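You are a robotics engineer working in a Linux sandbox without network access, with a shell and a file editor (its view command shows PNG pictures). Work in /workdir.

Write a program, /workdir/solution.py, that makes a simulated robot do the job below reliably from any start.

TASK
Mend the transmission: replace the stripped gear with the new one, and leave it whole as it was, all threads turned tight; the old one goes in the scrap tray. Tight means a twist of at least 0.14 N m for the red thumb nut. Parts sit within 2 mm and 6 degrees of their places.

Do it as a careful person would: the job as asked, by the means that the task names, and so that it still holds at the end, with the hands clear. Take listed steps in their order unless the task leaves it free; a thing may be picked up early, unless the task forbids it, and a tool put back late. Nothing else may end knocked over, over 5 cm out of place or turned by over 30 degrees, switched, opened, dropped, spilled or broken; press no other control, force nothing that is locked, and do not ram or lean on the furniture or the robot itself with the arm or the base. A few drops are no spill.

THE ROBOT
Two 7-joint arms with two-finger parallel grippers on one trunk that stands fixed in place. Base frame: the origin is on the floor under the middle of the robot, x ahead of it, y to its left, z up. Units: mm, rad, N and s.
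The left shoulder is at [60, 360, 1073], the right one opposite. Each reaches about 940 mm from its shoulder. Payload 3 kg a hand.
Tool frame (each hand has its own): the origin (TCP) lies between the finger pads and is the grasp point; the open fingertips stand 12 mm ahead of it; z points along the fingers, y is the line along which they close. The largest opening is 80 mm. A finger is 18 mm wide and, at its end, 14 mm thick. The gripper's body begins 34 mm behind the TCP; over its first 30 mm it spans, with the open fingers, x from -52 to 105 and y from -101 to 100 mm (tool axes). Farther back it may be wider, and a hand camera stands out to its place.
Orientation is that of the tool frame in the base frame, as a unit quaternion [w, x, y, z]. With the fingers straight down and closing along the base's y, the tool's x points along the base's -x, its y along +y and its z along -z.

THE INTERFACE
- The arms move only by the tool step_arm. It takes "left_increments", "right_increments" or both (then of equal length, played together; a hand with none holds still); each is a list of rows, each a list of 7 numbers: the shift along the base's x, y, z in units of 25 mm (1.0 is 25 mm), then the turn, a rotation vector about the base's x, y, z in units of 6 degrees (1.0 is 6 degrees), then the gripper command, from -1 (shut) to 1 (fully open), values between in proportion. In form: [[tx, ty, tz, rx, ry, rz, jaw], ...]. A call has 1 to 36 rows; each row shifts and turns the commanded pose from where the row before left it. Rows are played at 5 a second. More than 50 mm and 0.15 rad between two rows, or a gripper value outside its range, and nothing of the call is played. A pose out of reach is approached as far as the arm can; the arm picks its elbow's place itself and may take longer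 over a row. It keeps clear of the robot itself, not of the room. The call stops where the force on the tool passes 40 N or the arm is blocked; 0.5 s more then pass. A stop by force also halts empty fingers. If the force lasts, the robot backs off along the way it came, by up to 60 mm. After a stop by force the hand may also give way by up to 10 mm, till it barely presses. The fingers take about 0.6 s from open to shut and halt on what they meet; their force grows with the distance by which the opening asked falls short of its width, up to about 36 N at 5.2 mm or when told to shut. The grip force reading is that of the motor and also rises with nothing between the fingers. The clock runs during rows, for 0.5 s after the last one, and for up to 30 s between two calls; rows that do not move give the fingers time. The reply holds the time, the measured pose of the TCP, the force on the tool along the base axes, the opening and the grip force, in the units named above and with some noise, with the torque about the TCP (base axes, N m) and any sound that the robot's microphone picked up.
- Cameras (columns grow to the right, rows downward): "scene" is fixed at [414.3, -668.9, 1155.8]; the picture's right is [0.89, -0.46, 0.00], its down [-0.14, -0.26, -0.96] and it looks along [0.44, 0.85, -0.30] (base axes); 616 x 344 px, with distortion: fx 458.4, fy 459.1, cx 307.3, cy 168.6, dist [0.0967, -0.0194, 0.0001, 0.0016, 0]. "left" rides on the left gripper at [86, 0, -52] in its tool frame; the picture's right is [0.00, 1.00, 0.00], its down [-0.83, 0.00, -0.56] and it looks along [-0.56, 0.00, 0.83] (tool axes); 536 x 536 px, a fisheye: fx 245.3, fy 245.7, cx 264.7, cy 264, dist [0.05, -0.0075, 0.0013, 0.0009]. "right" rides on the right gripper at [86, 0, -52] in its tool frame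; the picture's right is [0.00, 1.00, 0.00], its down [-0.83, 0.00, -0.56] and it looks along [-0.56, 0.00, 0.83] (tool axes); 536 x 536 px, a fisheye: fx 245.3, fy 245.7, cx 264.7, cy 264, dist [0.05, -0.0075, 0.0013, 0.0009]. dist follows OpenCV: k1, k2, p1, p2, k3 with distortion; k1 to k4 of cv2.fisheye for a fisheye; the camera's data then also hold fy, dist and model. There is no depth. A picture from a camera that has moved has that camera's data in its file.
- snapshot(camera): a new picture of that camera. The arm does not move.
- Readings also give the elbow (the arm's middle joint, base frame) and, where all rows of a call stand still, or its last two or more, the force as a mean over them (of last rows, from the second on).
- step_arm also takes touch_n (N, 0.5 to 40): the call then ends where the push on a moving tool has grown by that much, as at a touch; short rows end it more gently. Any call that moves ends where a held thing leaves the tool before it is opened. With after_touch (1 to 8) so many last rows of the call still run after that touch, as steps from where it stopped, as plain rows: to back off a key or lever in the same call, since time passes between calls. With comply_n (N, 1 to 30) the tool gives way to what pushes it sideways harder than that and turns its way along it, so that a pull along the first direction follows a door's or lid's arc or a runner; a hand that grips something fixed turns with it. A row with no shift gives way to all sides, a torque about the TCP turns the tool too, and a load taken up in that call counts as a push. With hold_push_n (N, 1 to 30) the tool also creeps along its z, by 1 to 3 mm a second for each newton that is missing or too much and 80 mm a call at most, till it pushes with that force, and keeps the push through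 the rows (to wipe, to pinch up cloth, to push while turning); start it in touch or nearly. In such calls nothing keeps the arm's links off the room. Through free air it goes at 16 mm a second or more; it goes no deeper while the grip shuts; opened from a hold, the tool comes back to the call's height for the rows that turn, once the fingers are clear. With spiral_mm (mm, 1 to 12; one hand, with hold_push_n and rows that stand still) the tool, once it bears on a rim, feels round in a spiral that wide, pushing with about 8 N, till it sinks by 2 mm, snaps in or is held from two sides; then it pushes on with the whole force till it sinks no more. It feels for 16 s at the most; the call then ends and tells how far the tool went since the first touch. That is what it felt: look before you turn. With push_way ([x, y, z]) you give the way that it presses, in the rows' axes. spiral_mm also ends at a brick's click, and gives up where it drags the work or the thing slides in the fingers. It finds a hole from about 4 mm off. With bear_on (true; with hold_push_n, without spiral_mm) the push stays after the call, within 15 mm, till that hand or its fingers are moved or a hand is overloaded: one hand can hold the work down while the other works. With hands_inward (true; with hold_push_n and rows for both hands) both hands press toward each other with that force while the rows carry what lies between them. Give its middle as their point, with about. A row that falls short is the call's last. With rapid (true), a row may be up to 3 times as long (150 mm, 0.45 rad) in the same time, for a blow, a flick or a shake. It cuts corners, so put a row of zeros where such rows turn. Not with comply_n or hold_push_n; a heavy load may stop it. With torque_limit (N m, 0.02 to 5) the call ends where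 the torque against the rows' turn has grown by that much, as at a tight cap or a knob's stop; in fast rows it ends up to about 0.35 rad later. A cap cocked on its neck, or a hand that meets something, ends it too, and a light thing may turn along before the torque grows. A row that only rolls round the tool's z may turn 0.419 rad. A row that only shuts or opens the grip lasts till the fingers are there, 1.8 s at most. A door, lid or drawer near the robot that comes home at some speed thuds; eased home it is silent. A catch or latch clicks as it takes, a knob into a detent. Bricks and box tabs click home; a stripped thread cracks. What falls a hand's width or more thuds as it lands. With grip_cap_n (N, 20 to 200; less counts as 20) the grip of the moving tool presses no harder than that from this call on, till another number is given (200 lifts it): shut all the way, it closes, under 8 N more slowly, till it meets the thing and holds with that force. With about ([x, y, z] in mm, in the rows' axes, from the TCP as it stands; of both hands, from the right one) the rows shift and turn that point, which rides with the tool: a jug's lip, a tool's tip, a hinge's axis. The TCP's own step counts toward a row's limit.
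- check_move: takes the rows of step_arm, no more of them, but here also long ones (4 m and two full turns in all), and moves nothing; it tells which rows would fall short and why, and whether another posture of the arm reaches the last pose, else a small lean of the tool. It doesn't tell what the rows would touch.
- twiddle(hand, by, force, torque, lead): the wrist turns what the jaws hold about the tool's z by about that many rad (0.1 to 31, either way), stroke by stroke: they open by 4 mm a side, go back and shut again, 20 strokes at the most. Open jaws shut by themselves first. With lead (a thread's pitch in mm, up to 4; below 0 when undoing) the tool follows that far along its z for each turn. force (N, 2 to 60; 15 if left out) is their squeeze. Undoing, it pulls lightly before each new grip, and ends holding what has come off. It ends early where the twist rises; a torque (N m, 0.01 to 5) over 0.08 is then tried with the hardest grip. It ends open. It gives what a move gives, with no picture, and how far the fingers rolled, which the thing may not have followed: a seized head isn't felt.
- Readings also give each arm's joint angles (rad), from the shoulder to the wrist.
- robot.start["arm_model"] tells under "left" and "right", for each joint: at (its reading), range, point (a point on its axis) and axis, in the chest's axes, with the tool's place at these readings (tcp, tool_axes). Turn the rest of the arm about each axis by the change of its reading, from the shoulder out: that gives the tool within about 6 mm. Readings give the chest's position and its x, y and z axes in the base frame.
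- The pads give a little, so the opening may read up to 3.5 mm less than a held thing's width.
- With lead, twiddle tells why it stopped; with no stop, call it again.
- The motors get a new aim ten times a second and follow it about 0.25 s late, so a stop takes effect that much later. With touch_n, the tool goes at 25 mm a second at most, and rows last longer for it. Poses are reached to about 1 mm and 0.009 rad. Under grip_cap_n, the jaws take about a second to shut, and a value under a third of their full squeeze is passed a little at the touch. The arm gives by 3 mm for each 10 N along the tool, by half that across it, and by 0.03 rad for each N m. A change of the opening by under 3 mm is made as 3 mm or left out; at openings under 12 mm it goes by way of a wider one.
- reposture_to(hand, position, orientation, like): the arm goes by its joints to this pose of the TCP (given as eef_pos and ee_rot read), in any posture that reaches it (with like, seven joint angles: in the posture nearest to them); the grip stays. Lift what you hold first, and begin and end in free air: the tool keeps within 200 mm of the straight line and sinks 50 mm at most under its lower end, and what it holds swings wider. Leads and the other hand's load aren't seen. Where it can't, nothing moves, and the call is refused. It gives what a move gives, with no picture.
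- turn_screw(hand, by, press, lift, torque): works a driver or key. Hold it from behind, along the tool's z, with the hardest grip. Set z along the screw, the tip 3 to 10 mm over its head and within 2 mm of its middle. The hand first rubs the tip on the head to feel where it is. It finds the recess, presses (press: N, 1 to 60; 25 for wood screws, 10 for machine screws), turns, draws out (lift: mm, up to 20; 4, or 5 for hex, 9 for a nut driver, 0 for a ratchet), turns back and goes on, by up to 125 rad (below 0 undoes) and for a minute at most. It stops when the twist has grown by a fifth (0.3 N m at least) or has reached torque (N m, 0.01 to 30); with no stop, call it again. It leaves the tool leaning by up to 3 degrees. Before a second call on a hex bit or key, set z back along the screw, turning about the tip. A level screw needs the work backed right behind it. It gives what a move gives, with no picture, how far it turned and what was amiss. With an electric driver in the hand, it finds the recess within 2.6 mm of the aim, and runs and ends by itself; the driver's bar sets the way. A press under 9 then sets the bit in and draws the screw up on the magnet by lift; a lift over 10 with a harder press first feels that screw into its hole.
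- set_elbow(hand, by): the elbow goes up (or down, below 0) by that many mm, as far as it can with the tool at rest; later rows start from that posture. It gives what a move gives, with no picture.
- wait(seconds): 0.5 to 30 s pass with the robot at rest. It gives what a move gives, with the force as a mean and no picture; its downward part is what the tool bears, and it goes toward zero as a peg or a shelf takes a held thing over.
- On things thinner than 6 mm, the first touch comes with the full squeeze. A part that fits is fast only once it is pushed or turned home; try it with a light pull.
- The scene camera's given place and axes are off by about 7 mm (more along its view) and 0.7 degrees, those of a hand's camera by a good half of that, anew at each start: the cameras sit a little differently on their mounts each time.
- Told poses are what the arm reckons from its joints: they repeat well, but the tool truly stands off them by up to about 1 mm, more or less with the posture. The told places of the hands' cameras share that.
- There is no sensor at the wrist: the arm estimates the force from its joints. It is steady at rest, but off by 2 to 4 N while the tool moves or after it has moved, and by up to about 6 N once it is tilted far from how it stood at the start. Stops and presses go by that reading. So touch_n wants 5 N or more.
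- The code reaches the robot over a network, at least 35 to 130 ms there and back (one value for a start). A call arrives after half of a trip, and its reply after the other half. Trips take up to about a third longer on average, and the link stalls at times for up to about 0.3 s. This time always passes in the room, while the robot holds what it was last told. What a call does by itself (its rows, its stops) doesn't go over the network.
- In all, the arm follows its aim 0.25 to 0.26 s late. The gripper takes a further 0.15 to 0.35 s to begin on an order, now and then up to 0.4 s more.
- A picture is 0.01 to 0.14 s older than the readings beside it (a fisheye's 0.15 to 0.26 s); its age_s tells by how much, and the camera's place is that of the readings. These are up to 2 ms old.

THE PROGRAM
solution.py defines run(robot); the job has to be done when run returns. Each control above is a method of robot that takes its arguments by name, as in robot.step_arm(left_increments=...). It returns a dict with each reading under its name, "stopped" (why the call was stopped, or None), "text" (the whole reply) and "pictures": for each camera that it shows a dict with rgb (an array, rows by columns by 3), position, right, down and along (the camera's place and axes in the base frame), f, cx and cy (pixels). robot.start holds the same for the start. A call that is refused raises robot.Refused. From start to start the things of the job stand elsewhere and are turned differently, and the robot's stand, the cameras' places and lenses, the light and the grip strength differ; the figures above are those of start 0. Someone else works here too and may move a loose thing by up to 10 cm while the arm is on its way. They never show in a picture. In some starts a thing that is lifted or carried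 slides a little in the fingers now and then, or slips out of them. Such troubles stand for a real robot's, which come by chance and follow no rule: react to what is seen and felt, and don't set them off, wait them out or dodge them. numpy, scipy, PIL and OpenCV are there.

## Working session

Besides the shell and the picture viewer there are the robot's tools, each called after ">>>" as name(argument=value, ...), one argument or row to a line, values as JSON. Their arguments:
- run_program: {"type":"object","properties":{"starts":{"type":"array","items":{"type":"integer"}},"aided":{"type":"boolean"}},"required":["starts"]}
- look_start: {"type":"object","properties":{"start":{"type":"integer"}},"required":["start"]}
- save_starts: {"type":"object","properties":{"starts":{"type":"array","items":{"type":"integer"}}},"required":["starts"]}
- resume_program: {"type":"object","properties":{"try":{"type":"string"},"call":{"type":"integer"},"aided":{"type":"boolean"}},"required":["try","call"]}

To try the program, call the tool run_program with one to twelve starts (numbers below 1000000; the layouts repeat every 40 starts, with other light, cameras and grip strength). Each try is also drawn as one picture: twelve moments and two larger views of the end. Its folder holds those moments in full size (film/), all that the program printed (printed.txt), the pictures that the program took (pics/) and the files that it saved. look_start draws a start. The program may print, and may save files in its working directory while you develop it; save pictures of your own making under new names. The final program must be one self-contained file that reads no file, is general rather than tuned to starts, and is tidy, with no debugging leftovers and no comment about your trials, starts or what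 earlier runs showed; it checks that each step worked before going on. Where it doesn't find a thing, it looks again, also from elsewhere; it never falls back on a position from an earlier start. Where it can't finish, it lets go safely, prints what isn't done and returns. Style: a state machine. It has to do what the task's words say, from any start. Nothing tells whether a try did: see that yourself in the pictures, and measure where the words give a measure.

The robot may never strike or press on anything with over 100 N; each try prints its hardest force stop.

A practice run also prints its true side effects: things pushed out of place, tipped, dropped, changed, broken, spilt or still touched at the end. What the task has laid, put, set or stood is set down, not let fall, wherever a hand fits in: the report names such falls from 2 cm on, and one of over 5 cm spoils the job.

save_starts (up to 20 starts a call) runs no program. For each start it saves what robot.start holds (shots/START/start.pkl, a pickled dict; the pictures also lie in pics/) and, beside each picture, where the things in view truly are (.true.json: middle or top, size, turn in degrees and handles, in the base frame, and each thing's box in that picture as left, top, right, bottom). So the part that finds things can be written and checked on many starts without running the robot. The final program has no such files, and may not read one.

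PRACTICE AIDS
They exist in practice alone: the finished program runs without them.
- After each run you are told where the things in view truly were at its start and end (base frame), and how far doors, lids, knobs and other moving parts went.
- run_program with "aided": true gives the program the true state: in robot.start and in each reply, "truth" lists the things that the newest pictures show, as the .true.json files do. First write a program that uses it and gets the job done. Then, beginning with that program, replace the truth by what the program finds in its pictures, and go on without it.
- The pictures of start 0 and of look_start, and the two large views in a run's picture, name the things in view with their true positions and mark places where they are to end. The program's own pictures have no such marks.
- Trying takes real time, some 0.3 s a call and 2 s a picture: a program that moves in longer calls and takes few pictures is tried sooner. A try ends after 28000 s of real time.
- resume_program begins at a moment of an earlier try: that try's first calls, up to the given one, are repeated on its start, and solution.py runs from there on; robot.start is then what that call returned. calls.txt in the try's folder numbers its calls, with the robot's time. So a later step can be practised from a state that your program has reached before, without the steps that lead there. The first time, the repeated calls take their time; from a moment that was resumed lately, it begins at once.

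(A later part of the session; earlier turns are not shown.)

```bash
cd /workdir; ls; ls dev runs; cat dev/base.py; cat shots/2/pics/*right*.json | head -80
```

```text
dev
m.png
m2.png
m_scene.png
pics
runs
shots
solution.py
start0
tab.py
dev:
base.py
e1.py
e10.py
e11.py
e12.py
e13.py
e14.py
e15.py
e2.py
e3.py
e4.py
e5.py
e6.py
e7.py
e8.py
e9.py

runs:
002_start1
004_start0
005_start2
006_start2
007_start2
008_start2
009_start2
010_start2
011_start2
012_start2
013_start2
014_start2
015_start2
016_start2
017_start2
018_start2
019_start2
import numpy as np, cv2, pickle
from scipy.spatial.transform import Rotation as Rot
DOWN = Rot.from_quat([0,1,0,0])
def q2r(q): return Rot.from_quat([q[1],q[2],q[3],q[0]])
def ori(yaw=0,pitch=0,roll=0):
    return Rot.from_euler('z',yaw,degrees=True)*Rot.from_euler('y',pitch,degrees=True)*Rot.from_euler('x',roll,degrees=True)*DOWN
class B:
    def __init__(s,robot,hand='right'):
        s.r=robot; s.last=robot.start; s.h=hand; s.jaw={'left':1,'right':1}; s.n=0
    def pos(s): return np.array(s.last[s.h+'_eef_pos'],float)
    def rot(s): return q2r(s.last[s.h+'_ee_rot'])
    def rep(s,tag=''):
        l=s.last;h=s.h
        print(tag,'t',l['time'],'p',l[h+'_eef_pos'],'rv',np.round((s.rot()*DOWN.inv()).as_rotvec(degrees=True),1),'F',l[h+'_ft_force'],'T',l[h+'_torque'],'w',l[h+'_gripper_width'],'g',l[h+'_grasp_force'],'stop',(l['stopped'] or '')[:40],'snd',l.get('sound'))
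    def step(s,rows,**k):
        s.last=s.r.step_arm(**{s.h+'_increments':[list(map(float,r)) for r in rows]},**k); return s.last
    def move(s,p=None,R=None,jaw=None,v=30,w=0.12,hold=1,tag='',**k):
        if jaw is not None: s.jaw[s.h]=jaw
        d=np.zeros(3) if p is None else np.array(p,float)-s.pos()
        rv=np.zeros(3) if R is None else (R*s.rot().inv()).as_rotvec()
        n=max(1,int(np.ceil(max(np.linalg.norm(d)/v,np.linalg.norm(rv)/w))))
        rows=[[*(d/n/25),*(np.degrees(rv)/n/6),s.jaw[s.h]]]*n+[[0]*6+[s.jaw[s.h]]]*hold
        for i in range(0,len(rows),36):
            s.step(rows[i:i+36],**k)
            if s.last['stopped']: break
        s.rep(tag or 'move'); return s.last
    def width(s,w,rows=1,**k):
        s.jaw[s.h]=w/40-1
        s.step([[0]*6+[s.jaw[s.h]]]*rows,**k); s.rep('width %g'%w)
    def snap(s,name,cam=None):
        r=s.r.snapshot(camera=cam or s.h)
        p=r['pictures'][cam or s.h]
        cv2.imwrite(name+'.png',p['rgb'][:,:,::-1])
        pickle.dump({'pic':p,'state':{k:v for k,v in s.last.items() if k!='pictures'},'truth':r.get('truth')},open(name+'.pkl','wb'))
        return p
    def truth(s,r=None):
        t=(r or s.last).get('truth')
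        if isinstance(t,dict): t=t.get('things',t)
        return {x['name']:x for x in t}
def tr(b,*names):
    r=b.r.snapshot(camera=b.h)
    T=b.truth(r)
    for n in names: print('   TRUE',n,{k:v for k,v in T.get(n,{}).items() if k not in('name','box','size')})
def tail(b): print('  >>',' | '.join(b.last['text'].split('chest axes')[1].split('\n')[1:]))
class C(B):
    """commanded-pose tracking"""
    def sync(s): s.cp=s.pos(); s.cr=s.rot()
    def go(s,p=None,R=None,jaw=None,v=30,w=0.12,hold=0,tag='',quiet=False,**k):
        if jaw is not None: s.jaw[s.h]=jaw
        p=s.cp if p is None else np.array(p,float); R=s.cr if R is None else R
        d=p-s.cp; rv=(R*s.cr.inv()).as_rotvec()
        n=max(1,int(np.ceil(max(np.linalg.norm(d)/v,np.linalg.norm(rv)/w))))
        rows=[[*(d/n/25),*(np.degrees(rv)/n/6),s.jaw[s.h]]]*n+[[0]*6+[s.jaw[s.h]]]*hold
        for i in range(0,len(rows),36):
            s.step(rows[i:i+36],**k)
            if s.last['stopped']: break
        if s.last['stopped'] and np.linalg.norm(d)>0:
            f=np.clip((s.pos()-s.cp)@d/(d@d),0,1); s.cp=s.cp+f*d; s.cr=Rot.from_rotvec(f*rv)*s.cr
        else: s.cp=p; s.cr=R
        if not quiet: s.rep(tag or 'go')
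        return s.last
{"position": [372.8, -258.3, 1102.5], "right": [-0.0021, 1.0, -0.0012], "down": [0.8265, 0.0025, 0.5629], "along": [0.563, 0.0001, -0.8265], "f": 245.3, "cx": 264.7, "cy": 264.0, "fy": 245.7, "dist": [0.05, -0.0075, 0.0013, 0.0009], "model": "fisheye", "age_s": 0.22}{"time_s": 0.0, "things": [{"name": "new gear", "centre": [750.0, -230.0, 759.0], "size": [54.0, 54.0, 8.0], "yaw": -90.0, "tilt": 0, "foot_top_z": [755.0, 763.0], "box": [265, 308, 293, 330]}, {"name": "pressure plate", "centre": [735.0, -50.0, 828.0], "size": [38.0, 38.0, 12.0], "yaw": -90.0, "tilt": 0, "foot_top_z": [822.0, 834.0]}, {"name": "red thumb nut", "centre": [735.0, -50.0, 841.0], "size": [22.0, 22.0, 14.0], "yaw": -90.0, "tilt": 0, "foot_top_z": [834.0, 848.0]}, {"name": "clear gear hood", "centre": [735.0, -60.0, 828.0], "size": [87.0, 67.0, 52.0], "yaw": -90.0, "tilt": 0, "foot_top_z": [802.0, 855.0], "box": [344, 316, 389, 348]}, {"name": "stripped gear", "centre": [735.0, -50.0, 818.0], "size": [54.0, 54.0, 8.0], "yaw": -90.0, "tilt": 0, "foot_top_z": [814.0, 822.0], "box": [359, 323, 383, 339]}, {"name": "spur scrap", "top": [750.0, 145.0, 752.0], "size": [104.0, 104.0], "yaw": -90.0}, {"name": "scrap tray", "centre": [750.0, 145.0, 760.0], "size": [110.0, 110.0, 24.0], "yaw": -90.0, "tilt": 0, "foot_top_z": [748.0, 772.0], "box": [407, 292, 463, 335]}, {"name": "transmission", "centre": [735.0, -48.0, 797.0], "size": [128.0, 76.0, 98.0], "yaw": -90.0, "tilt": 0, "foot_top_z": [748.0, 846.0], "box": [332, 295, 397, 342]}]}
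```

View /workdir/start0/pics/000_scene.png

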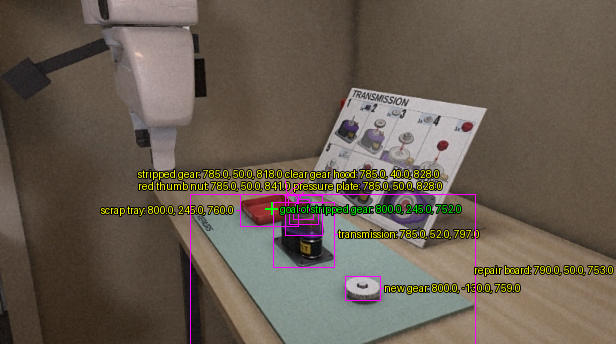

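```bash
cd /workdir; for d in 004_start0 005_start2 006_start2 008_start2 012_start2 013_start2 018_start2; do echo $d; ls runs/$d | tr '\n' ' '; echo; done; cat > dev/lst.py <<'E'
import pickle,glob,numpy as np,sys
from scipy.spatial.transform import Rotation as Rot
DOWN = Rot.from_quat([0,1,0,0])
for f in sorted(glob.glob('runs/*/*.pkl')):
    d=pickle.load(open(f,'rb'))
    if 'pic' not in d: continue
    s=d['state'];p=d['pic']
    best=None
    for h in('left','right'):
        if h+'_eef_pos' in s:
            dd=np.linalg.norm(np.array(s[h+'_eef_pos'])-p['position'])
            if best is None or dd<best[0]: best=(dd,h)
    h=best[1]
    q=s[h+'_ee_rot'];R=Rot.from_quat([q[1],q[2],q[3],q[0]])
    print(f,h,s[h+'_eef_pos'],np.round((R*DOWN.inv()).as_euler('ZYX',degrees=True)),s[h+'_gripper_width'])
E
python3 dev/lst.py
```

```text
004_start0
a0.pkl a0.png a1.pkl a1.png a10.pkl a10.png a2.pkl a2.png a3.pkl a3.png a4.pkl a4.png a5.pkl a5.png a6.pkl a6.png a7.pkl a7.png a8.pkl a8.png a9.pkl a9.png calls.txt film film.png pics printed.txt solution.py 
005_start2
b0.pkl b0.png b1.pkl b1.png b2.pkl b2.png b3.pkl b3.png b4.pkl b4.png b5.pkl b5.png b6.pkl b6.png b7.pkl b7.png calls.txt film film.png pics printed.txt solution.py 
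006_start2
c0.pkl c0.png c1.pkl c1.png calls.txt film film.png pics printed.txt solution.py 
008_start2
calls.txt d0.pkl d0.png d1.pkl d1.png d10.pkl d10.png d11.pkl d11.png d12.pkl d12.png d13.pkl d13.png d2.pkl d2.png d3.pkl d3.png d4.pkl d4.png d5.pkl d5.png d6.pkl d6.png d7.pkl d7.png d8.pkl d8.png d9.pkl d9.png film film.png pics printed.txt solution.py 
012_start2
calls.txt f0.pkl f0.png f1.pkl f1.png f10.pkl f10.png f11.pkl f11.png f12.pkl f12.png f13.pkl f13.png f2.pkl f2.png f3.pkl f3.png f4.pkl f4.png f5.pkl f5.png f6.pkl f6.png f7.pkl f7.png f8.pkl f8.png f9.pkl f9.png film film.png pics printed.txt solution.py 
013_start2
calls.txt film film.png g0.pkl g0.png g1.pkl g1.png g2.pkl g2.png g3.pkl g3.png g4.pkl g4.png g5.pkl g5.png pics printed.txt solution.py 
018_start2
calls.txt film film.png h0.pkl h0.png h1.pkl h1.png h2.pkl h2.png h3.pkl h3.png h4.pkl h4.png h5.pkl h5.png h6.pkl h6.png h7.pkl h7.png pics printed.txt solution.py 
runs/004_start0/a0.pkl right [724.7, 50.6, 999.2] [0. 0. 0.] 80.0
runs/004_start0/a1.pkl right [746.7, 49.5, 970.3] [0. 0. 0.] 80.0
runs/004_start0/a10.pkl right [789.2, -14.4, 889.3] [45. -0. -0.] 80.0
runs/004_start0/a2.pkl right [749.5, 49.0, 959.6] [ 0. -0.  0.] 80.0
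runs/004_start0/a3.pkl right [749.3, 48.3, 957.9] [ 0. -0.  0.] 80.0
runs/004_start0/a4.pkl right [825.1, 49.9, 1000.1] [ -0. -25.   0.] 80.0
runs/004_start0/a5.pkl right [856.8, 8.1, 972.5] [  0. -25.  -0.] 80.0
runs/004_start0/a6.pkl right [855.7, 10.5, 972.4] [  0. -25.  -0.] 80.0
runs/004_start0/a7.pkl right [765.7, 49.1, 900.2] [ -0. -20.   0.] 80.0
runs/004_start0/a8.pkl right [764.9, 50.2, 879.9] [  0. -35.   0.] 80.0
runs/004_start0/a9.pkl right [801.0, -129.9, 799.7] [0. 0. 0.] 80.0
runs/005_start2/b0.pkl right [735.3, -50.0, 900.6] [0. 0. 0.] 56.1
runs/005_start2/b1.pkl right [735.2, -50.1, 847.1] [0. 0. 0.] 56.1
runs/005_start2/b2.pkl right [735.3, -50.4, 847.0] [0. 0. 0.] 34.0
runs/005_start2/b3.pkl right [735.0, -49.6, 920.5] [0. 0. 0.] 34.0
runs/005_start2/b4.pkl right [675.1, -159.5, 793.2] [0. 0. 0.] 60.1
runs/005_start2/b5.pkl right [735.4, -49.9, 899.3] [0. 0. 0.] 47.9
runs/005_start2/b6.pkl right [735.1, -50.4, 845.5] [0. 0. 0.] 47.9
runs/005_start2/b7.pkl right [736.1, -49.8, 847.9] [180.  -0.   0.] 34.3
runs/006_start2/c0.pkl right [734.6, -49.9, 861.1] [-130.    1.    0.] 20.8
runs/006_start2/c1.pkl right [734.7, -50.0, 885.8] [-130.    1.    0.] 20.8
runs/007_start2/d0.pkl right [735.5, -50.6, 887.0] [-98.   1.   0.] 20.8
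runs/007_start2/d1.pkl right [634.3, -27.6, 784.6] [-98.   1.   5.] 20.8
runs/007_start2/d10.pkl right [644.9, 29.0, 884.2] [-82.   0.   5.] 0.0
runs/007_start2/d11.pkl right [645.2, 28.7, 911.2] [-82.   0.   5.] 0.0
runs/007_start2/d12.pkl right [645.2, 28.8, 911.1] [-82.   0.   5.] 0.0
runs/007_start2/d13.pkl right [645.1, 28.8, 911.0] [-82.   0.   5.] 0.0
runs/007_start2/d2.pkl right [634.9, -27.0, 782.3] [-98.   1.   6.] 39.9
runs/007_start2/d3.pkl right [649.7, -33.4, 889.5] [-84.   0.   5.] 39.9
runs/007_start2/d4.pkl right [649.6, -33.3, 889.8] [-84.   0.   5.] 39.9
runs/007_start2/d5.pkl right [649.6, -33.3, 889.8] [-84.   0.   5.] 0.0
runs/007_start2/d6.pkl right [649.3, -33.2, 927.2] [-84.   0.   5.] 0.0
runs/007_start2/d7.pkl right [635.8, 39.6, 775.3] [-84.   0.   5.] 0.0
runs/007_start2/d8.pkl right [637.1, 36.7, 887.1] [-81.   0.   5.] 71.9
runs/007_start2/d9.pkl right [644.8, 29.1, 884.1] [-82.   0.   5.] 71.9
runs/008_start2/d0.pkl right [734.8, -49.7, 889.0] [-0. -0.  0.] 20.8
runs/008_start2/d1.pkl right [635.8, -30.2, 775.2] [-0. -0.  0.] 20.8
runs/008_start2/d10.pkl right [734.5, -49.4, 822.5] [90. -0.  0.] 53.8
runs/008_start2/d11.pkl right [734.8, -49.0, 873.2] [90. -0.  0.] 53.8
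runs/008_start2/d12.pkl right [734.4, -50.8, 899.1] [ 0. -0.  0.] 53.8
runs/008_start2/d13.pkl right [790.0, -50.4, 872.0] [-0.  0. -0.] 53.8
runs/008_start2/d2.pkl right [635.7, -30.1, 764.0] [-0. -0.  0.] 39.9
runs/008_start2/d3.pkl right [734.9, -50.4, 889.4] [ 0.  0. -0.] 39.9
runs/008_start2/d4.pkl right [735.7, -49.1, 839.0] [ 0. -0.  0.] 39.9
runs/008_start2/d5.pkl right [735.5, -49.5, 838.6] [-0. -0.  0.] 17.2
runs/008_start2/d6.pkl right [735.2, -49.9, 878.8] [-0. -0.  0.] 17.2
runs/008_start2/d7.pkl right [634.5, 39.9, 774.5] [-0. -0.  0.] 17.2
runs/008_start2/d8.pkl right [735.5, -50.5, 879.3] [-0. -0. -0.] 72.3
runs/008_start2/d9.pkl right [734.3, -49.3, 822.4] [90. -0.  0.] 72.3
runs/012_start2/f0.pkl right [735.5, 134.0, 791.0] [ 36. -20.  -0.] 53.8
runs/012_start2/f1.pkl right [735.8, 134.7, 765.8] [ 36. -20.  -0.] 53.8
runs/012_start2/f10.pkl right [634.8, 39.5, 799.6] [ 0. -0.  0.] 39.6
runs/012_start2/f11.pkl right [634.7, 39.8, 764.9] [ 0. -0.  0.] 39.6
runs/012_start2/f12.pkl right [634.1, 39.5, 800.3] [ 0. -0.  0.] 17.2
runs/012_start2/f13.pkl right [734.5, -50.1, 867.3] [ 0. -0.  0.] 17.2
runs/012_start2/f2.pkl right [749.8, -229.7, 830.1] [90.  0.  0.] 71.6
runs/012_start2/f3.pkl right [750.3, -230.2, 790.4] [90.  0.  0.] 71.6
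runs/012_start2/f4.pkl right [750.0, -230.1, 764.0] [90.  0.  0.] 71.6
runs/012_start2/f5.pkl right [750.0, -230.3, 763.9] [90.  0.  0.] 53.8
runs/012_start2/f6.pkl right [750.1, -229.9, 800.4] [90.  0.  0.] 53.8
runs/012_start2/f7.pkl right [735.0, -50.7, 875.2] [90.  0.  0.] 53.8
runs/012_start2/f8.pkl right [734.8, -50.0, 835.4] [90.  0.  0.] 53.8
runs/012_start2/f9.pkl right [735.4, -50.5, 890.2] [90.  0.  0.] 65.7
runs/013_start2/g0.pkl right [734.4, -50.5, 878.6] [ 0. -0.  0.] 36.0
runs/013_start2/g1.pkl right [635.0, -29.4, 799.7] [ 0. -0.  0.] 40.3
runs/013_start2/g2.pkl right [635.5, -29.9, 761.5] [ 0. -0.  0.] 21.1
runs/013_start2/g3.pkl right [734.4, -49.9, 865.4] [ 0. -0.  0.] 21.1
runs/013_start2/g4.pkl right [734.0, -50.6, 858.2] [ 0. -0.  0.] 20.8
runs/013_start2/g5.pkl right [733.2, -51.8, 848.6] [68.  0. -0.] 33.0
runs/018_start2/h0.pkl right [732.9, -52.0, 890.5] [-0. -0.  0.] 55.8
runs/018_start2/h1.pkl right [715.4, -160.1, 880.5] [-0. -0.  0.] 55.8
runs/018_start2/h2.pkl right [674.9, -159.8, 840.6] [ 0. -0. -0.] 55.8
runs/018_start2/h3.pkl right [675.0, -159.4, 793.5] [ 0. -0. -0.] 34.0
runs/018_start2/h4.pkl right [674.5, -159.4, 914.7] [ 0. -0. -0.] 34.0
runs/018_start2/h5.pkl right [732.8, -52.4, 915.5] [-2. -0. -0.] 34.0
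runs/018_start2/h6.pkl right [732.9, -52.2, 861.4] [-2. -0.  0.] 34.0
runs/018_start2/h7.pkl right [733.3, -52.1, 889.0] [-2.  0. -0.] 49.8
runs/019_start2/h7.pkl right [732.7, -52.7, 869.6] [-2. -0. -0.] 49.8
```

```bash
cd /workdir; cat > dev/mont.py <<'E'
import sys,cv2,numpy as np
def mont(files,out,cols=3,scale=1.0,crop=None):
    ims=[]
    for f in files:
        im=cv2.imread(f) if isinstance(f,str) else f
        if crop: im=im[crop[1]:crop[3],crop[0]:crop[2]]
        if scale!=1: im=cv2.resize(im,None,fx=scale,fy=scale,interpolation=cv2.INTER_CUBIC if scale>1 else cv2.INTER_AREA)
        im=im.copy()
        if isinstance(f,str): cv2.putText(im,'/'.join(f.split('/')[-2:]),(3,14),0,0.45,(0,255,255),1)
        ims.append(im)
    h=max(i.shape[0] for i in ims);w=max(i.shape[1] for i in ims)
    rows=(len(ims)+cols-1)//cols
    M=np.zeros((rows*h,cols*w,3),np.uint8)
    for k,i in enumerate(ims): M[k//cols*h:k//cols*h+i.shape[0],k%cols*w:k%cols*w+i.shape[1]]=i
    cv2.imwrite(out,M)
if __name__=='__main__':
    mont(sys.argv[4:],sys.argv[1],int(sys.argv[2]),float(sys.argv[3]))
E
python3 dev/mont.py m.png 3 1 runs/005_start2/b0.png runs/005_start2/b3.png runs/005_start2/b5.png runs/008_start2/d3.png runs/008_start2/d8.png runs/008_start2/d12.png
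```

```text
(no output)
```

View /workdir/m.png

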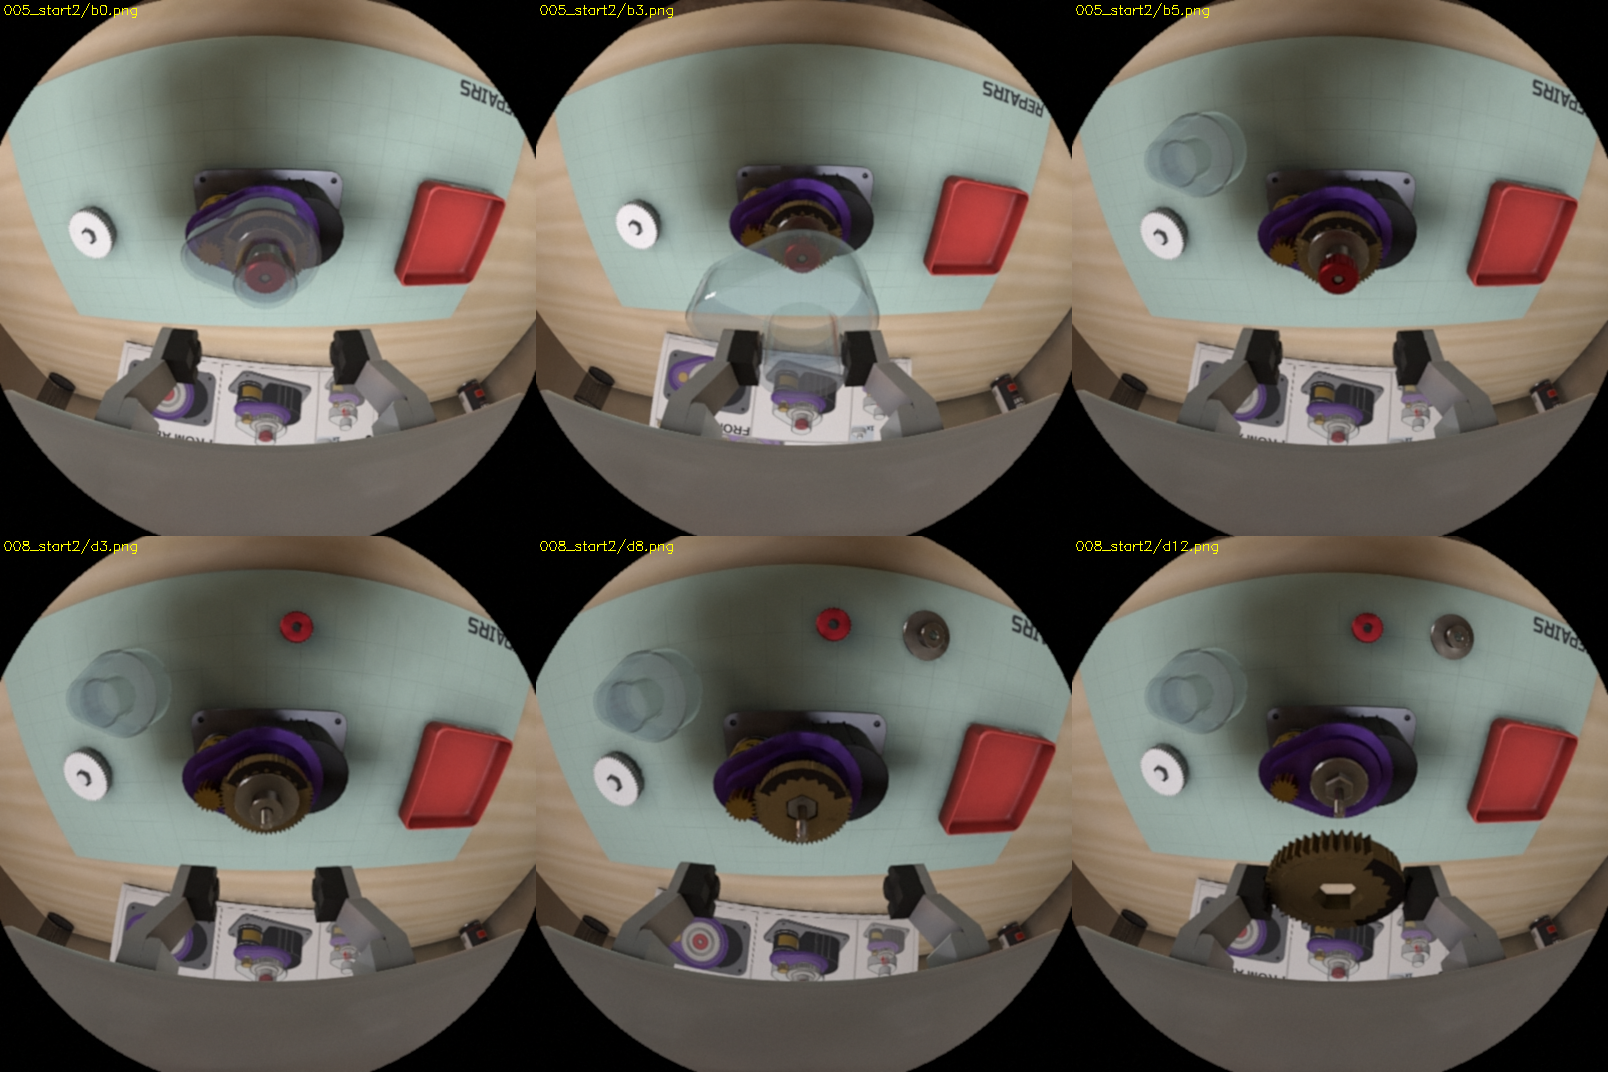

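```bash
cd /workdir; python3 - <<'E'
import pickle,numpy as np
s=pickle.load(open('shots/2/start.pkl','rb'))
print([k for k in s])
for h in('left','right'):
    m=s['arm_model'][h]
    print(h,type(m), m if not isinstance(m,dict) else '')
    if isinstance(m,dict):
        for k,v in m.items(): print('  ',k,v)
for i in range(0,40,3):
    s=pickle.load(open(f'shots/{i}/start.pkl','rb'))
    print(i,s['left_eef_pos'],s['right_eef_pos'],s['chest position'],s['left_joint angles'],s['right_joint angles'])
E
cat dev/e12.py | head -60; grep -h "check_move" -l dev/*.py
```

```text
['stopped', 'text', 'time', 'left_eef_pos', 'left_ee_rot', 'left_ft_force', 'left_torque', 'left_gripper_width', 'left_grasp_force', 'left_joint angles', 'left_elbow', 'right_eef_pos', 'right_ee_rot', 'right_ft_force', 'right_torque', 'right_gripper_width', 'right_grasp_force', 'right_joint angles', 'right_elbow', 'chest position', 'chest axes', 'pictures', 'arm_model']
left <class 'dict'> 
   at [0.19932, -0.19199, 0.10612, 2.32076, 0.02461, 1.01107, 0.29112]
   range [[-2.86234, 2.86234], [-1.72788, 1.72788], [-2.86234, 2.86234], [0.10472, 3.03687], [-2.86234, 2.86234], [-0.57596, 3.12414], [-3.64774, 2.07694]]
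   point [[60.0, 360.0, 0.0], [60.0, 360.0, 0.0], [0.9, 371.9, 310.2], [78.1, 347.4, 325.8], [431.4, 239.7, 192.1], [431.4, 239.7, 192.1], [515.7, 214.4, 85.2]]
   axis [[0.0, 0.0, -1.0], [0.1979, 0.9802, 0.0], [0.187, -0.0378, -0.9816], [0.2987, 0.9541, 0.0202], [-0.8122, 0.243, 0.5303], [0.2862, 0.9582, -0.0007], [-0.0005, 0.0009, 1.0]]
   slides [False, False, False, False, False, False, False]
   tcp [515.8, 214.3, -14.8]
   tool_axes [[-1.0, -0.0008, -0.0005], [-0.0008, 1.0, -0.0009], [0.0005, -0.0009, -1.0]]
right <class 'dict'> 
   at [0.11676, -0.39026, 0.12671, 2.53247, 0.05637, 0.99711, 0.20106]
   range [[-2.86234, 2.86234], [-1.72788, 1.72788], [-2.86234, 2.86234], [0.10472, 3.03687], [-2.86234, 2.86234], [-0.57596, 3.12414], [-3.64774, 2.07694]]
   point [[60.0, -360.0, 0.0], [60.0, -360.0, 0.0], [-59.4, -374.0, 292.2], [14.6, -354.8, 323.4], [373.3, -276.2, 184.2], [373.3, -276.2, 184.2], [459.6, -258.5, 77.2]]
   axis [[0.0, 0.0, 1.0], [-0.1165, 0.9932, 0.0], [-0.3778, -0.0443, 0.9248], [-0.2316, 0.9716, -0.0481], [0.8228, 0.1693, -0.5426], [-0.202, 0.9794, -0.0008], [0.0003, -0.0007, -1.0]]
   slides [False, False, False, False, False, False, False]
   tcp [459.6, -258.6, -22.8]
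   tool_axes [[-1.0, -0.0024, -0.0003], [-0.0024, 1.0, -0.0007], [0.0003, -0.0007, -1.0]]
0 [615.7, 288.9, 1063.8] [488.2, -208.6, 1048.1] [-0.0, -0.1, 1073.1] [0.066, 0.044, 0.061, 2.033, -0.003, 1.065, 0.129] [0.188, -0.255, 0.147, 2.412, 0.044, 0.983, 0.305]
3 [561.2, 267.3, 1092.2] [656.7, -217.6, 1068.5] [0.0, 0.1, 1073.0] [0.101, -0.129, 0.079, 2.162, 0.012, 1.108, 0.175] [0.157, 0.202, 0.084, 1.813, -0.023, 1.131, 0.248]
6 [523.9, 139.3, 1106.1] [495.5, -209.1, 1022.8] [0.1, -0.0, 1073.2] [0.349, -0.127, 0.091, 2.124, 0.012, 1.143, 0.435] [0.215, -0.199, 0.117, 2.426, 0.03, 0.913, 0.311]
9 [508.9, 225.3, 1098.3] [462.7, -227.3, 1078.0] [-0.0, -0.0, 1073.1] [0.14, -0.26, 0.141, 2.283, 0.04, 1.117, 0.26] [0.183, -0.382, 0.127, 2.45, 0.054, 1.072, 0.276]
12 [576.7, 116.8, 1063.2] [558.9, -362.6, 1091.7] [0.1, 0.0, 1073.0] [0.356, 0.077, 0.086, 1.995, -0.005, 1.07, 0.445] [0.0, -0.161, -0.003, 2.197, 0.0, 1.105, -0.005]
15 [524.2, 208.5, 1066.4] [608.5, -317.9, 1010.4] [-0.2, -0.1, 1072.9] [0.229, -0.169, 0.084, 2.276, 0.017, 1.037, 0.302] [0.089, 0.073, -0.01, 2.142, 0.002, 0.927, 0.077]
18 [570.7, 227.6, 1114.0] [561.8, -336.1, 1057.7] [0.0, -0.1, 1073.3] [0.166, -0.091, 0.086, 2.063, 0.009, 1.168, 0.248] [0.035, -0.119, 0.012, 2.244, 0.002, 1.016, 0.045]
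21 [634.5, 190.6, 1107.2] [517.1, -310.1, 1094.3] [-0.0, -0.3, 1073.0] [0.199, 0.131, 0.094, 1.81, -0.012, 1.201, 0.293] [0.017, -0.281, 0.086, 2.316, 0.026, 1.107, 0.087]
24 [527.3, 145.8, 1095.6] [583.5, -368.5, 1033.8] [0.0, -0.2, 1073.1] [0.339, -0.119, 0.089, 2.142, 0.012, 1.117, 0.421] [-0.014, -0.03, -0.003, 2.206, 0.0, 0.965, -0.017]
27 [507.7, 130.7, 1097.6] [466.4, -327.4, 1099.9] [0.0, -0.1, 1073.0] [0.374, -0.154, 0.094, 2.175, 0.016, 1.121, 0.461] [-0.016, -0.452, 0.086, 2.456, 0.042, 1.138, 0.045]
30 [636.6, 200.7, 1091.5] [498.0, -259.2, 1112.8] [-0.1, 0.1, 1072.9] [0.195, 0.138, 0.079, 1.841, -0.01, 1.164, 0.278] [0.103, -0.328, 0.112, 2.311, 0.04, 1.159, 0.195]
33 [533.2, 142.1, 1045.4] [549.2, -268.0, 1083.2] [0.1, -0.1, 1073.0] [0.351, -0.052, 0.08, 2.199, 0.003, 0.993, 0.431] [0.099, -0.157, 0.084, 2.217, 0.014, 1.082, 0.175]
36 [599.7, 243.5, 1111.0] [660.9, -209.2, 1040.5] [-0.1, -0.0, 1072.9] [0.086, -0.014, 0.127, 1.981, 0.002, 1.175, 0.211] [0.173, 0.241, 0.08, 1.833, -0.023, 1.068, 0.26]
39 [586.0, 224.0, 1068.4] [617.0, -251.0, 1074.7] [-0.1, 0.2, 1073.0] [0.169, -0.01, 0.084, 2.087, 0.002, 1.063, 0.251] [0.11, 0.058, 0.086, 1.988, -0.005, 1.096, 0.197]
def run(robot):
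    b=C(robot)
    b.last=robot.wait(seconds=0.5); b.sync()
    def T(*ns):
        T=b.truth(); n=T['red thumb nut']; t=T['transmission']; return n['centre'],n['yaw'],t['yaw'],'rel',(n['yaw']-t['yaw']+180)%360-180
    def yaw(): return (b.rot()*DOWN.inv()).as_rotvec(degrees=True)[2]
    def roll(a,per,**k):
        y0=yaw()
        n=int(abs(a)/per); b.step([[0,0,0,0,0,a/n/6,b.jaw['right']]]*n,**k)
        l=b.last
        print('roll',a,per,k,'went',round(yaw()-y0,1),'Tz',l['right_torque'][2],'Fz',l['right_ft_force'][2],T(),(l['stopped'] or '')[:60])
    b.jaw['right']=33/40-1
    b.go(R=ori(120))
    for lim in (0.03,0.06,0.1,0.15,0.2):
        for rep in range(2):
            roll(-40,3,torque_limit=lim); b.sync(); b.go(R=ori(120),quiet=True)
    b.go([733.3,-52.2,845.5],v=2)
    b.width(0,rows=3,grip_cap_n=200)
    roll(50,5); b.sync()
    b.go(b.cp+[0,0,-4],v=2)
    for lim in (0.06,0.1,0.14,0.14,0.18,0.18,0.22,0.22,0.26,0.26,0.3,0.35):
        roll(-60 if lim<0.2 else -24,3,torque_limit=lim)
        if yaw()<-60: break
```

```bash
cd /workdir; ls runs/008_start2/pics | head; cat runs/008_start2/pics/$(ls runs/008_start2/pics | grep json | tail -1); echo; head -20 runs/008_start2/calls.txt; cat runs/013_start2/printed.txt | cut -c1-260 | tail -22; cat runs/006_start2/printed.txt | cut -c1-300 | tail; cat dev/e9.py
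```

```text
053_right.json
053_right.png
057_right.json
057_right.png
061_right.json
061_right.png
064_right.json
064_right.png
066_right.json
066_right.png
{"position": [703.4, -48.8, 924.6], "right": [0.0071, 1.0, -0.0064], "down": [0.8283, -0.0023, 0.5604], "along": [0.5604, -0.0093, -0.8282], "f": 245.3, "cx": 264.7, "cy": 264.0, "fy": 245.7, "dist": [0.05, -0.0075, 0.0013, 0.0009], "model": "fisheye", "age_s": 0.23}
1 3.4 s step_arm
2 4.4 s step_arm
3 4.5 s snapshot
4 6.5 s step_arm
5 7.5 s step_arm
6 7.6 s snapshot
7 11.2 s step_arm
8 11.3 s snapshot
9 12.7 s step_arm
10 14.1 s step_arm
11 15.4 s step_arm
12 16.8 s step_arm
13 18.2 s step_arm
14 19.6 s step_arm
15 19.7 s snapshot
16 21.9 s step_arm
17 22.0 s snapshot
18 23.8 s step_arm
19 25.6 s step_arm
20 28.5 s step_arm
ins 0 -1 t 446.4 p [734.7, -50.9, 852.3] rv [ 0.1 -0.1  0.2] F [-0.6, 1.0, 2.2] T [-0.03, -0.2, 0.03] w 20.8 g 16.9 stop stopped in row 18 (right hand): the forc snd None
       [('red thumb nut', [734.0, -51.0, 847.0], 75.0, 0), ('transmission', [734.0, -49.0, 797.0], -91.0, 0)]
ins 0 0 t 451.7 p [734.0, -50.6, 858.2] rv [ 0.1 -0.1  0.2] F [-1.8, 0.8, 2.9] T [-0.11, -0.17, -0.03] w 20.8 g 17.2 stop stopped in row 12 (right hand): the forc snd None
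       [('red thumb nut', [733.0, -50.0, 853.0], 75.0, 0), ('transmission', [733.0, -49.0, 797.0], -91.0, 0)]
[1.92, -4.363]
tw t 480.1 p [733.4, -51.7, 857.5] rv [ 0.3 -0.1  0.5] F [-0.6, 1.0, 2.5] T [-0.14, 0.02, -0.23] w 33.0 g 0.1 stop  snd None
  >> fingers rolled: 6.283 | strokes: 4
       [('red thumb nut', [733.0, -51.0, 846.0], 75.0, 0), ('transmission', [733.0, -49.0, 797.0], -91.0, 0)]
[0.4, 0.848, 0.038, 1.344, -0.03, 0.948, 0.435]
tw t 543.3 p [733.2, -52.0, 852.8] rv [  0.6  -0.1 -89.7] F [-1.5, 1.0, 1.9] T [-0.21, -0.02, -0.15] w 33.0 g 0.0 stop  snd None
  >> fingers rolled: 17.279 | strokes: 7
       [('red thumb nut', [733.0, -51.0, 843.0], 165.0, 0), ('transmission', [733.0, -49.0, 797.0], -91.0, 0)]
[0.606, 0.866, -0.239, 1.353, 0.227, 0.939, 1.881]
tw t 606.9 p [733.2, -52.0, 848.7] rv [  0.3  -0.3 -90.2] F [-0.7, 0.5, 2.4] T [0.01, -0.18, 0.01] w 33.0 g 0.1 stop  snd None
  >> fingers rolled: 15.708 | strokes: 6
       [('red thumb nut', [733.0, -52.0, 841.0], -15.0, 0), ('transmission', [733.0, -50.0, 797.0], -92.0, 0)]
[0.607, 0.878, -0.243, 1.34, 0.227, 0.946, 1.892]
tw t 633.8 p [733.2, -51.8, 848.6] rv [-0.4  0.1 68.4] F [-0.2, 1.9, 2.1] T [-0.19, -0.08, -0.12] w 33.0 g 0.1 stop the twist at the wrist rose to the torqu snd None
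  >> fingers rolled: 1.257 | strokes: 2 | stopped: the twist at the wrist rose to the torque asked for
       [('red thumb nut', [733.0, -52.0, 841.0], -63.0, 0), ('transmission', [733.0, -50.0, 797.0], -92.0, 0)]
[0.255, 0.881, 0.241, 1.332, -0.236, 0.956, -0.646]
{'stopped': 'the twist at the wrist rose to the torque asked for', 'time': 633.8, 'chest position': [-0.0, -0.2, 1072.9], 'chest axes': [[1.0, 0.0, 0.0], [0.0, 1.0, 0.0], [0.0, 0.0, 1.0]], 'fingers rolled': 1.257, 'strokes': 2, 'pictures': {}}
   TRUE transmission {'centre': [735.0, -48.0, 797.0], 'yaw': -90.0, 'tilt': 0, 'foot_top_z': [748.0, 846.0]}
   TRUE pressure plate {'centre': [735.0, -50.0, 828.0], 'yaw': -89.0, 'tilt': 0, 'foot_top_z': [822.0, 834.0]}
tw t 212.9 p [734.6, -49.9, 861.1] rv [ 1.300e+00  1.000e-01 -1.303e+02] F [0.6, -0.6, 1.0] T [-0.16, -0.03, -0.1] w 20.8 g 20.1 stop it has come off its thread and is still held snd None
  >> fingers rolled: -15.708 | strokes: 6 | stopped: it has come off its thread and is still held
   TRUE red thumb nut {'centre': [735.0, -49.0, 852.0], 'yaw': -54.0, 'tilt': 0, 'foot_top_z': [844.0, 859.0]}
   TRUE transmission {'centre': [735.0, -48.0, 797.0], 'yaw': -90.0, 'tilt': 0, 'foot_top_z': [748.0, 846.0]}
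   TRUE pressure plate {'centre': [735.0, -50.0, 828.0], 'yaw': -90.0, 'tilt': 0, 'foot_top_z': [822.0, 834.0]}
{'stopped': 'it has come off its thread and is still held', 'time': 212.9, 'chest position': [-0.0, -0.2, 1072.9], 'chest axes': [[1.0, 0.0, 0.0], [0.0, 1.0, 0.0], [0.0, 0.0, 1.0]], 'fingers rolled': -15.708, 'strokes': 6, 'pictures': {}}
move t 214.9 p [734.7, -50.0, 885.8] rv [ 1.300e+00  1.000e-01 -1.303e+02] F [0.6, 0.1, 2.1] T [-0.1, 0.07, -0.12] w 20.8 g 18.7 stop None snd None
[-0.031, 0.932, 0.668, 1.323, -0.6, 1.07, -3.293] [5.934, -0.349]
def run(robot):
    b=C(robot)
    b.last=robot.wait(seconds=0.5); b.sync()
    b.jaw['right']=-1
    N=np.array([734.5,-50.5,841.])
    def T(*ns):
        T=b.truth(); print('      ',[(n,T[n]['centre'],T[n]['yaw'],T[n]['tilt']) for n in ns+('transmission',) if n in T])
    b.go([N[0]+.3,N[1],866]); b.go([N[0]+.3,N[1],835],v=1.5,touch_n=6); T('pressure plate')
    b.width(36,rows=2); b.go([N[0],N[1],880]); b.snap('g0')
    b.go([635.5,-30,880],jaw=0); b.go([635.5,-30,800]); b.snap('g1'); b.go([635.5,-30,762],v=5); b.width(0,rows=2); b.snap('g2')
    b.go([635.5,-30,880]); b.go([N[0],N[1],880]); b.go([N[0],N[1],866],v=4); b.snap('g3'); T('red thumb nut')
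    for dx,dy in [(2,0),(0,2),(1,0),(-1,0),(0,1),(0,-1),(0,0)]:
        b.go([N[0]+dx,N[1]+dy,866],quiet=True)
        b.go([N[0]+dx,N[1]+dy,845],v=1,touch_n=6,tag=f'ins {dx} {dy}'); T('red thumb nut')
        if dx or dy: b.go([N[0]+dx,N[1]+dy,866],v=4,quiet=True)
    b.snap('g4')
    print(b.last["right joints allow a turn about the tool's z of"])
    for i in range(4):
        b.last=robot.twiddle(hand='right',by=(6.28,31,31,31)[i],force=20,lead=1.0,torque=0.2); b.rep('tw'); tail(b); T('red thumb nut'); print(b.last['right_joint angles'])
        if b.last['stopped']: break
    print({k:v for k,v in b.last.items() if not k.startswith(('left','right','truth','text'))})
    b.snap('g5')
```

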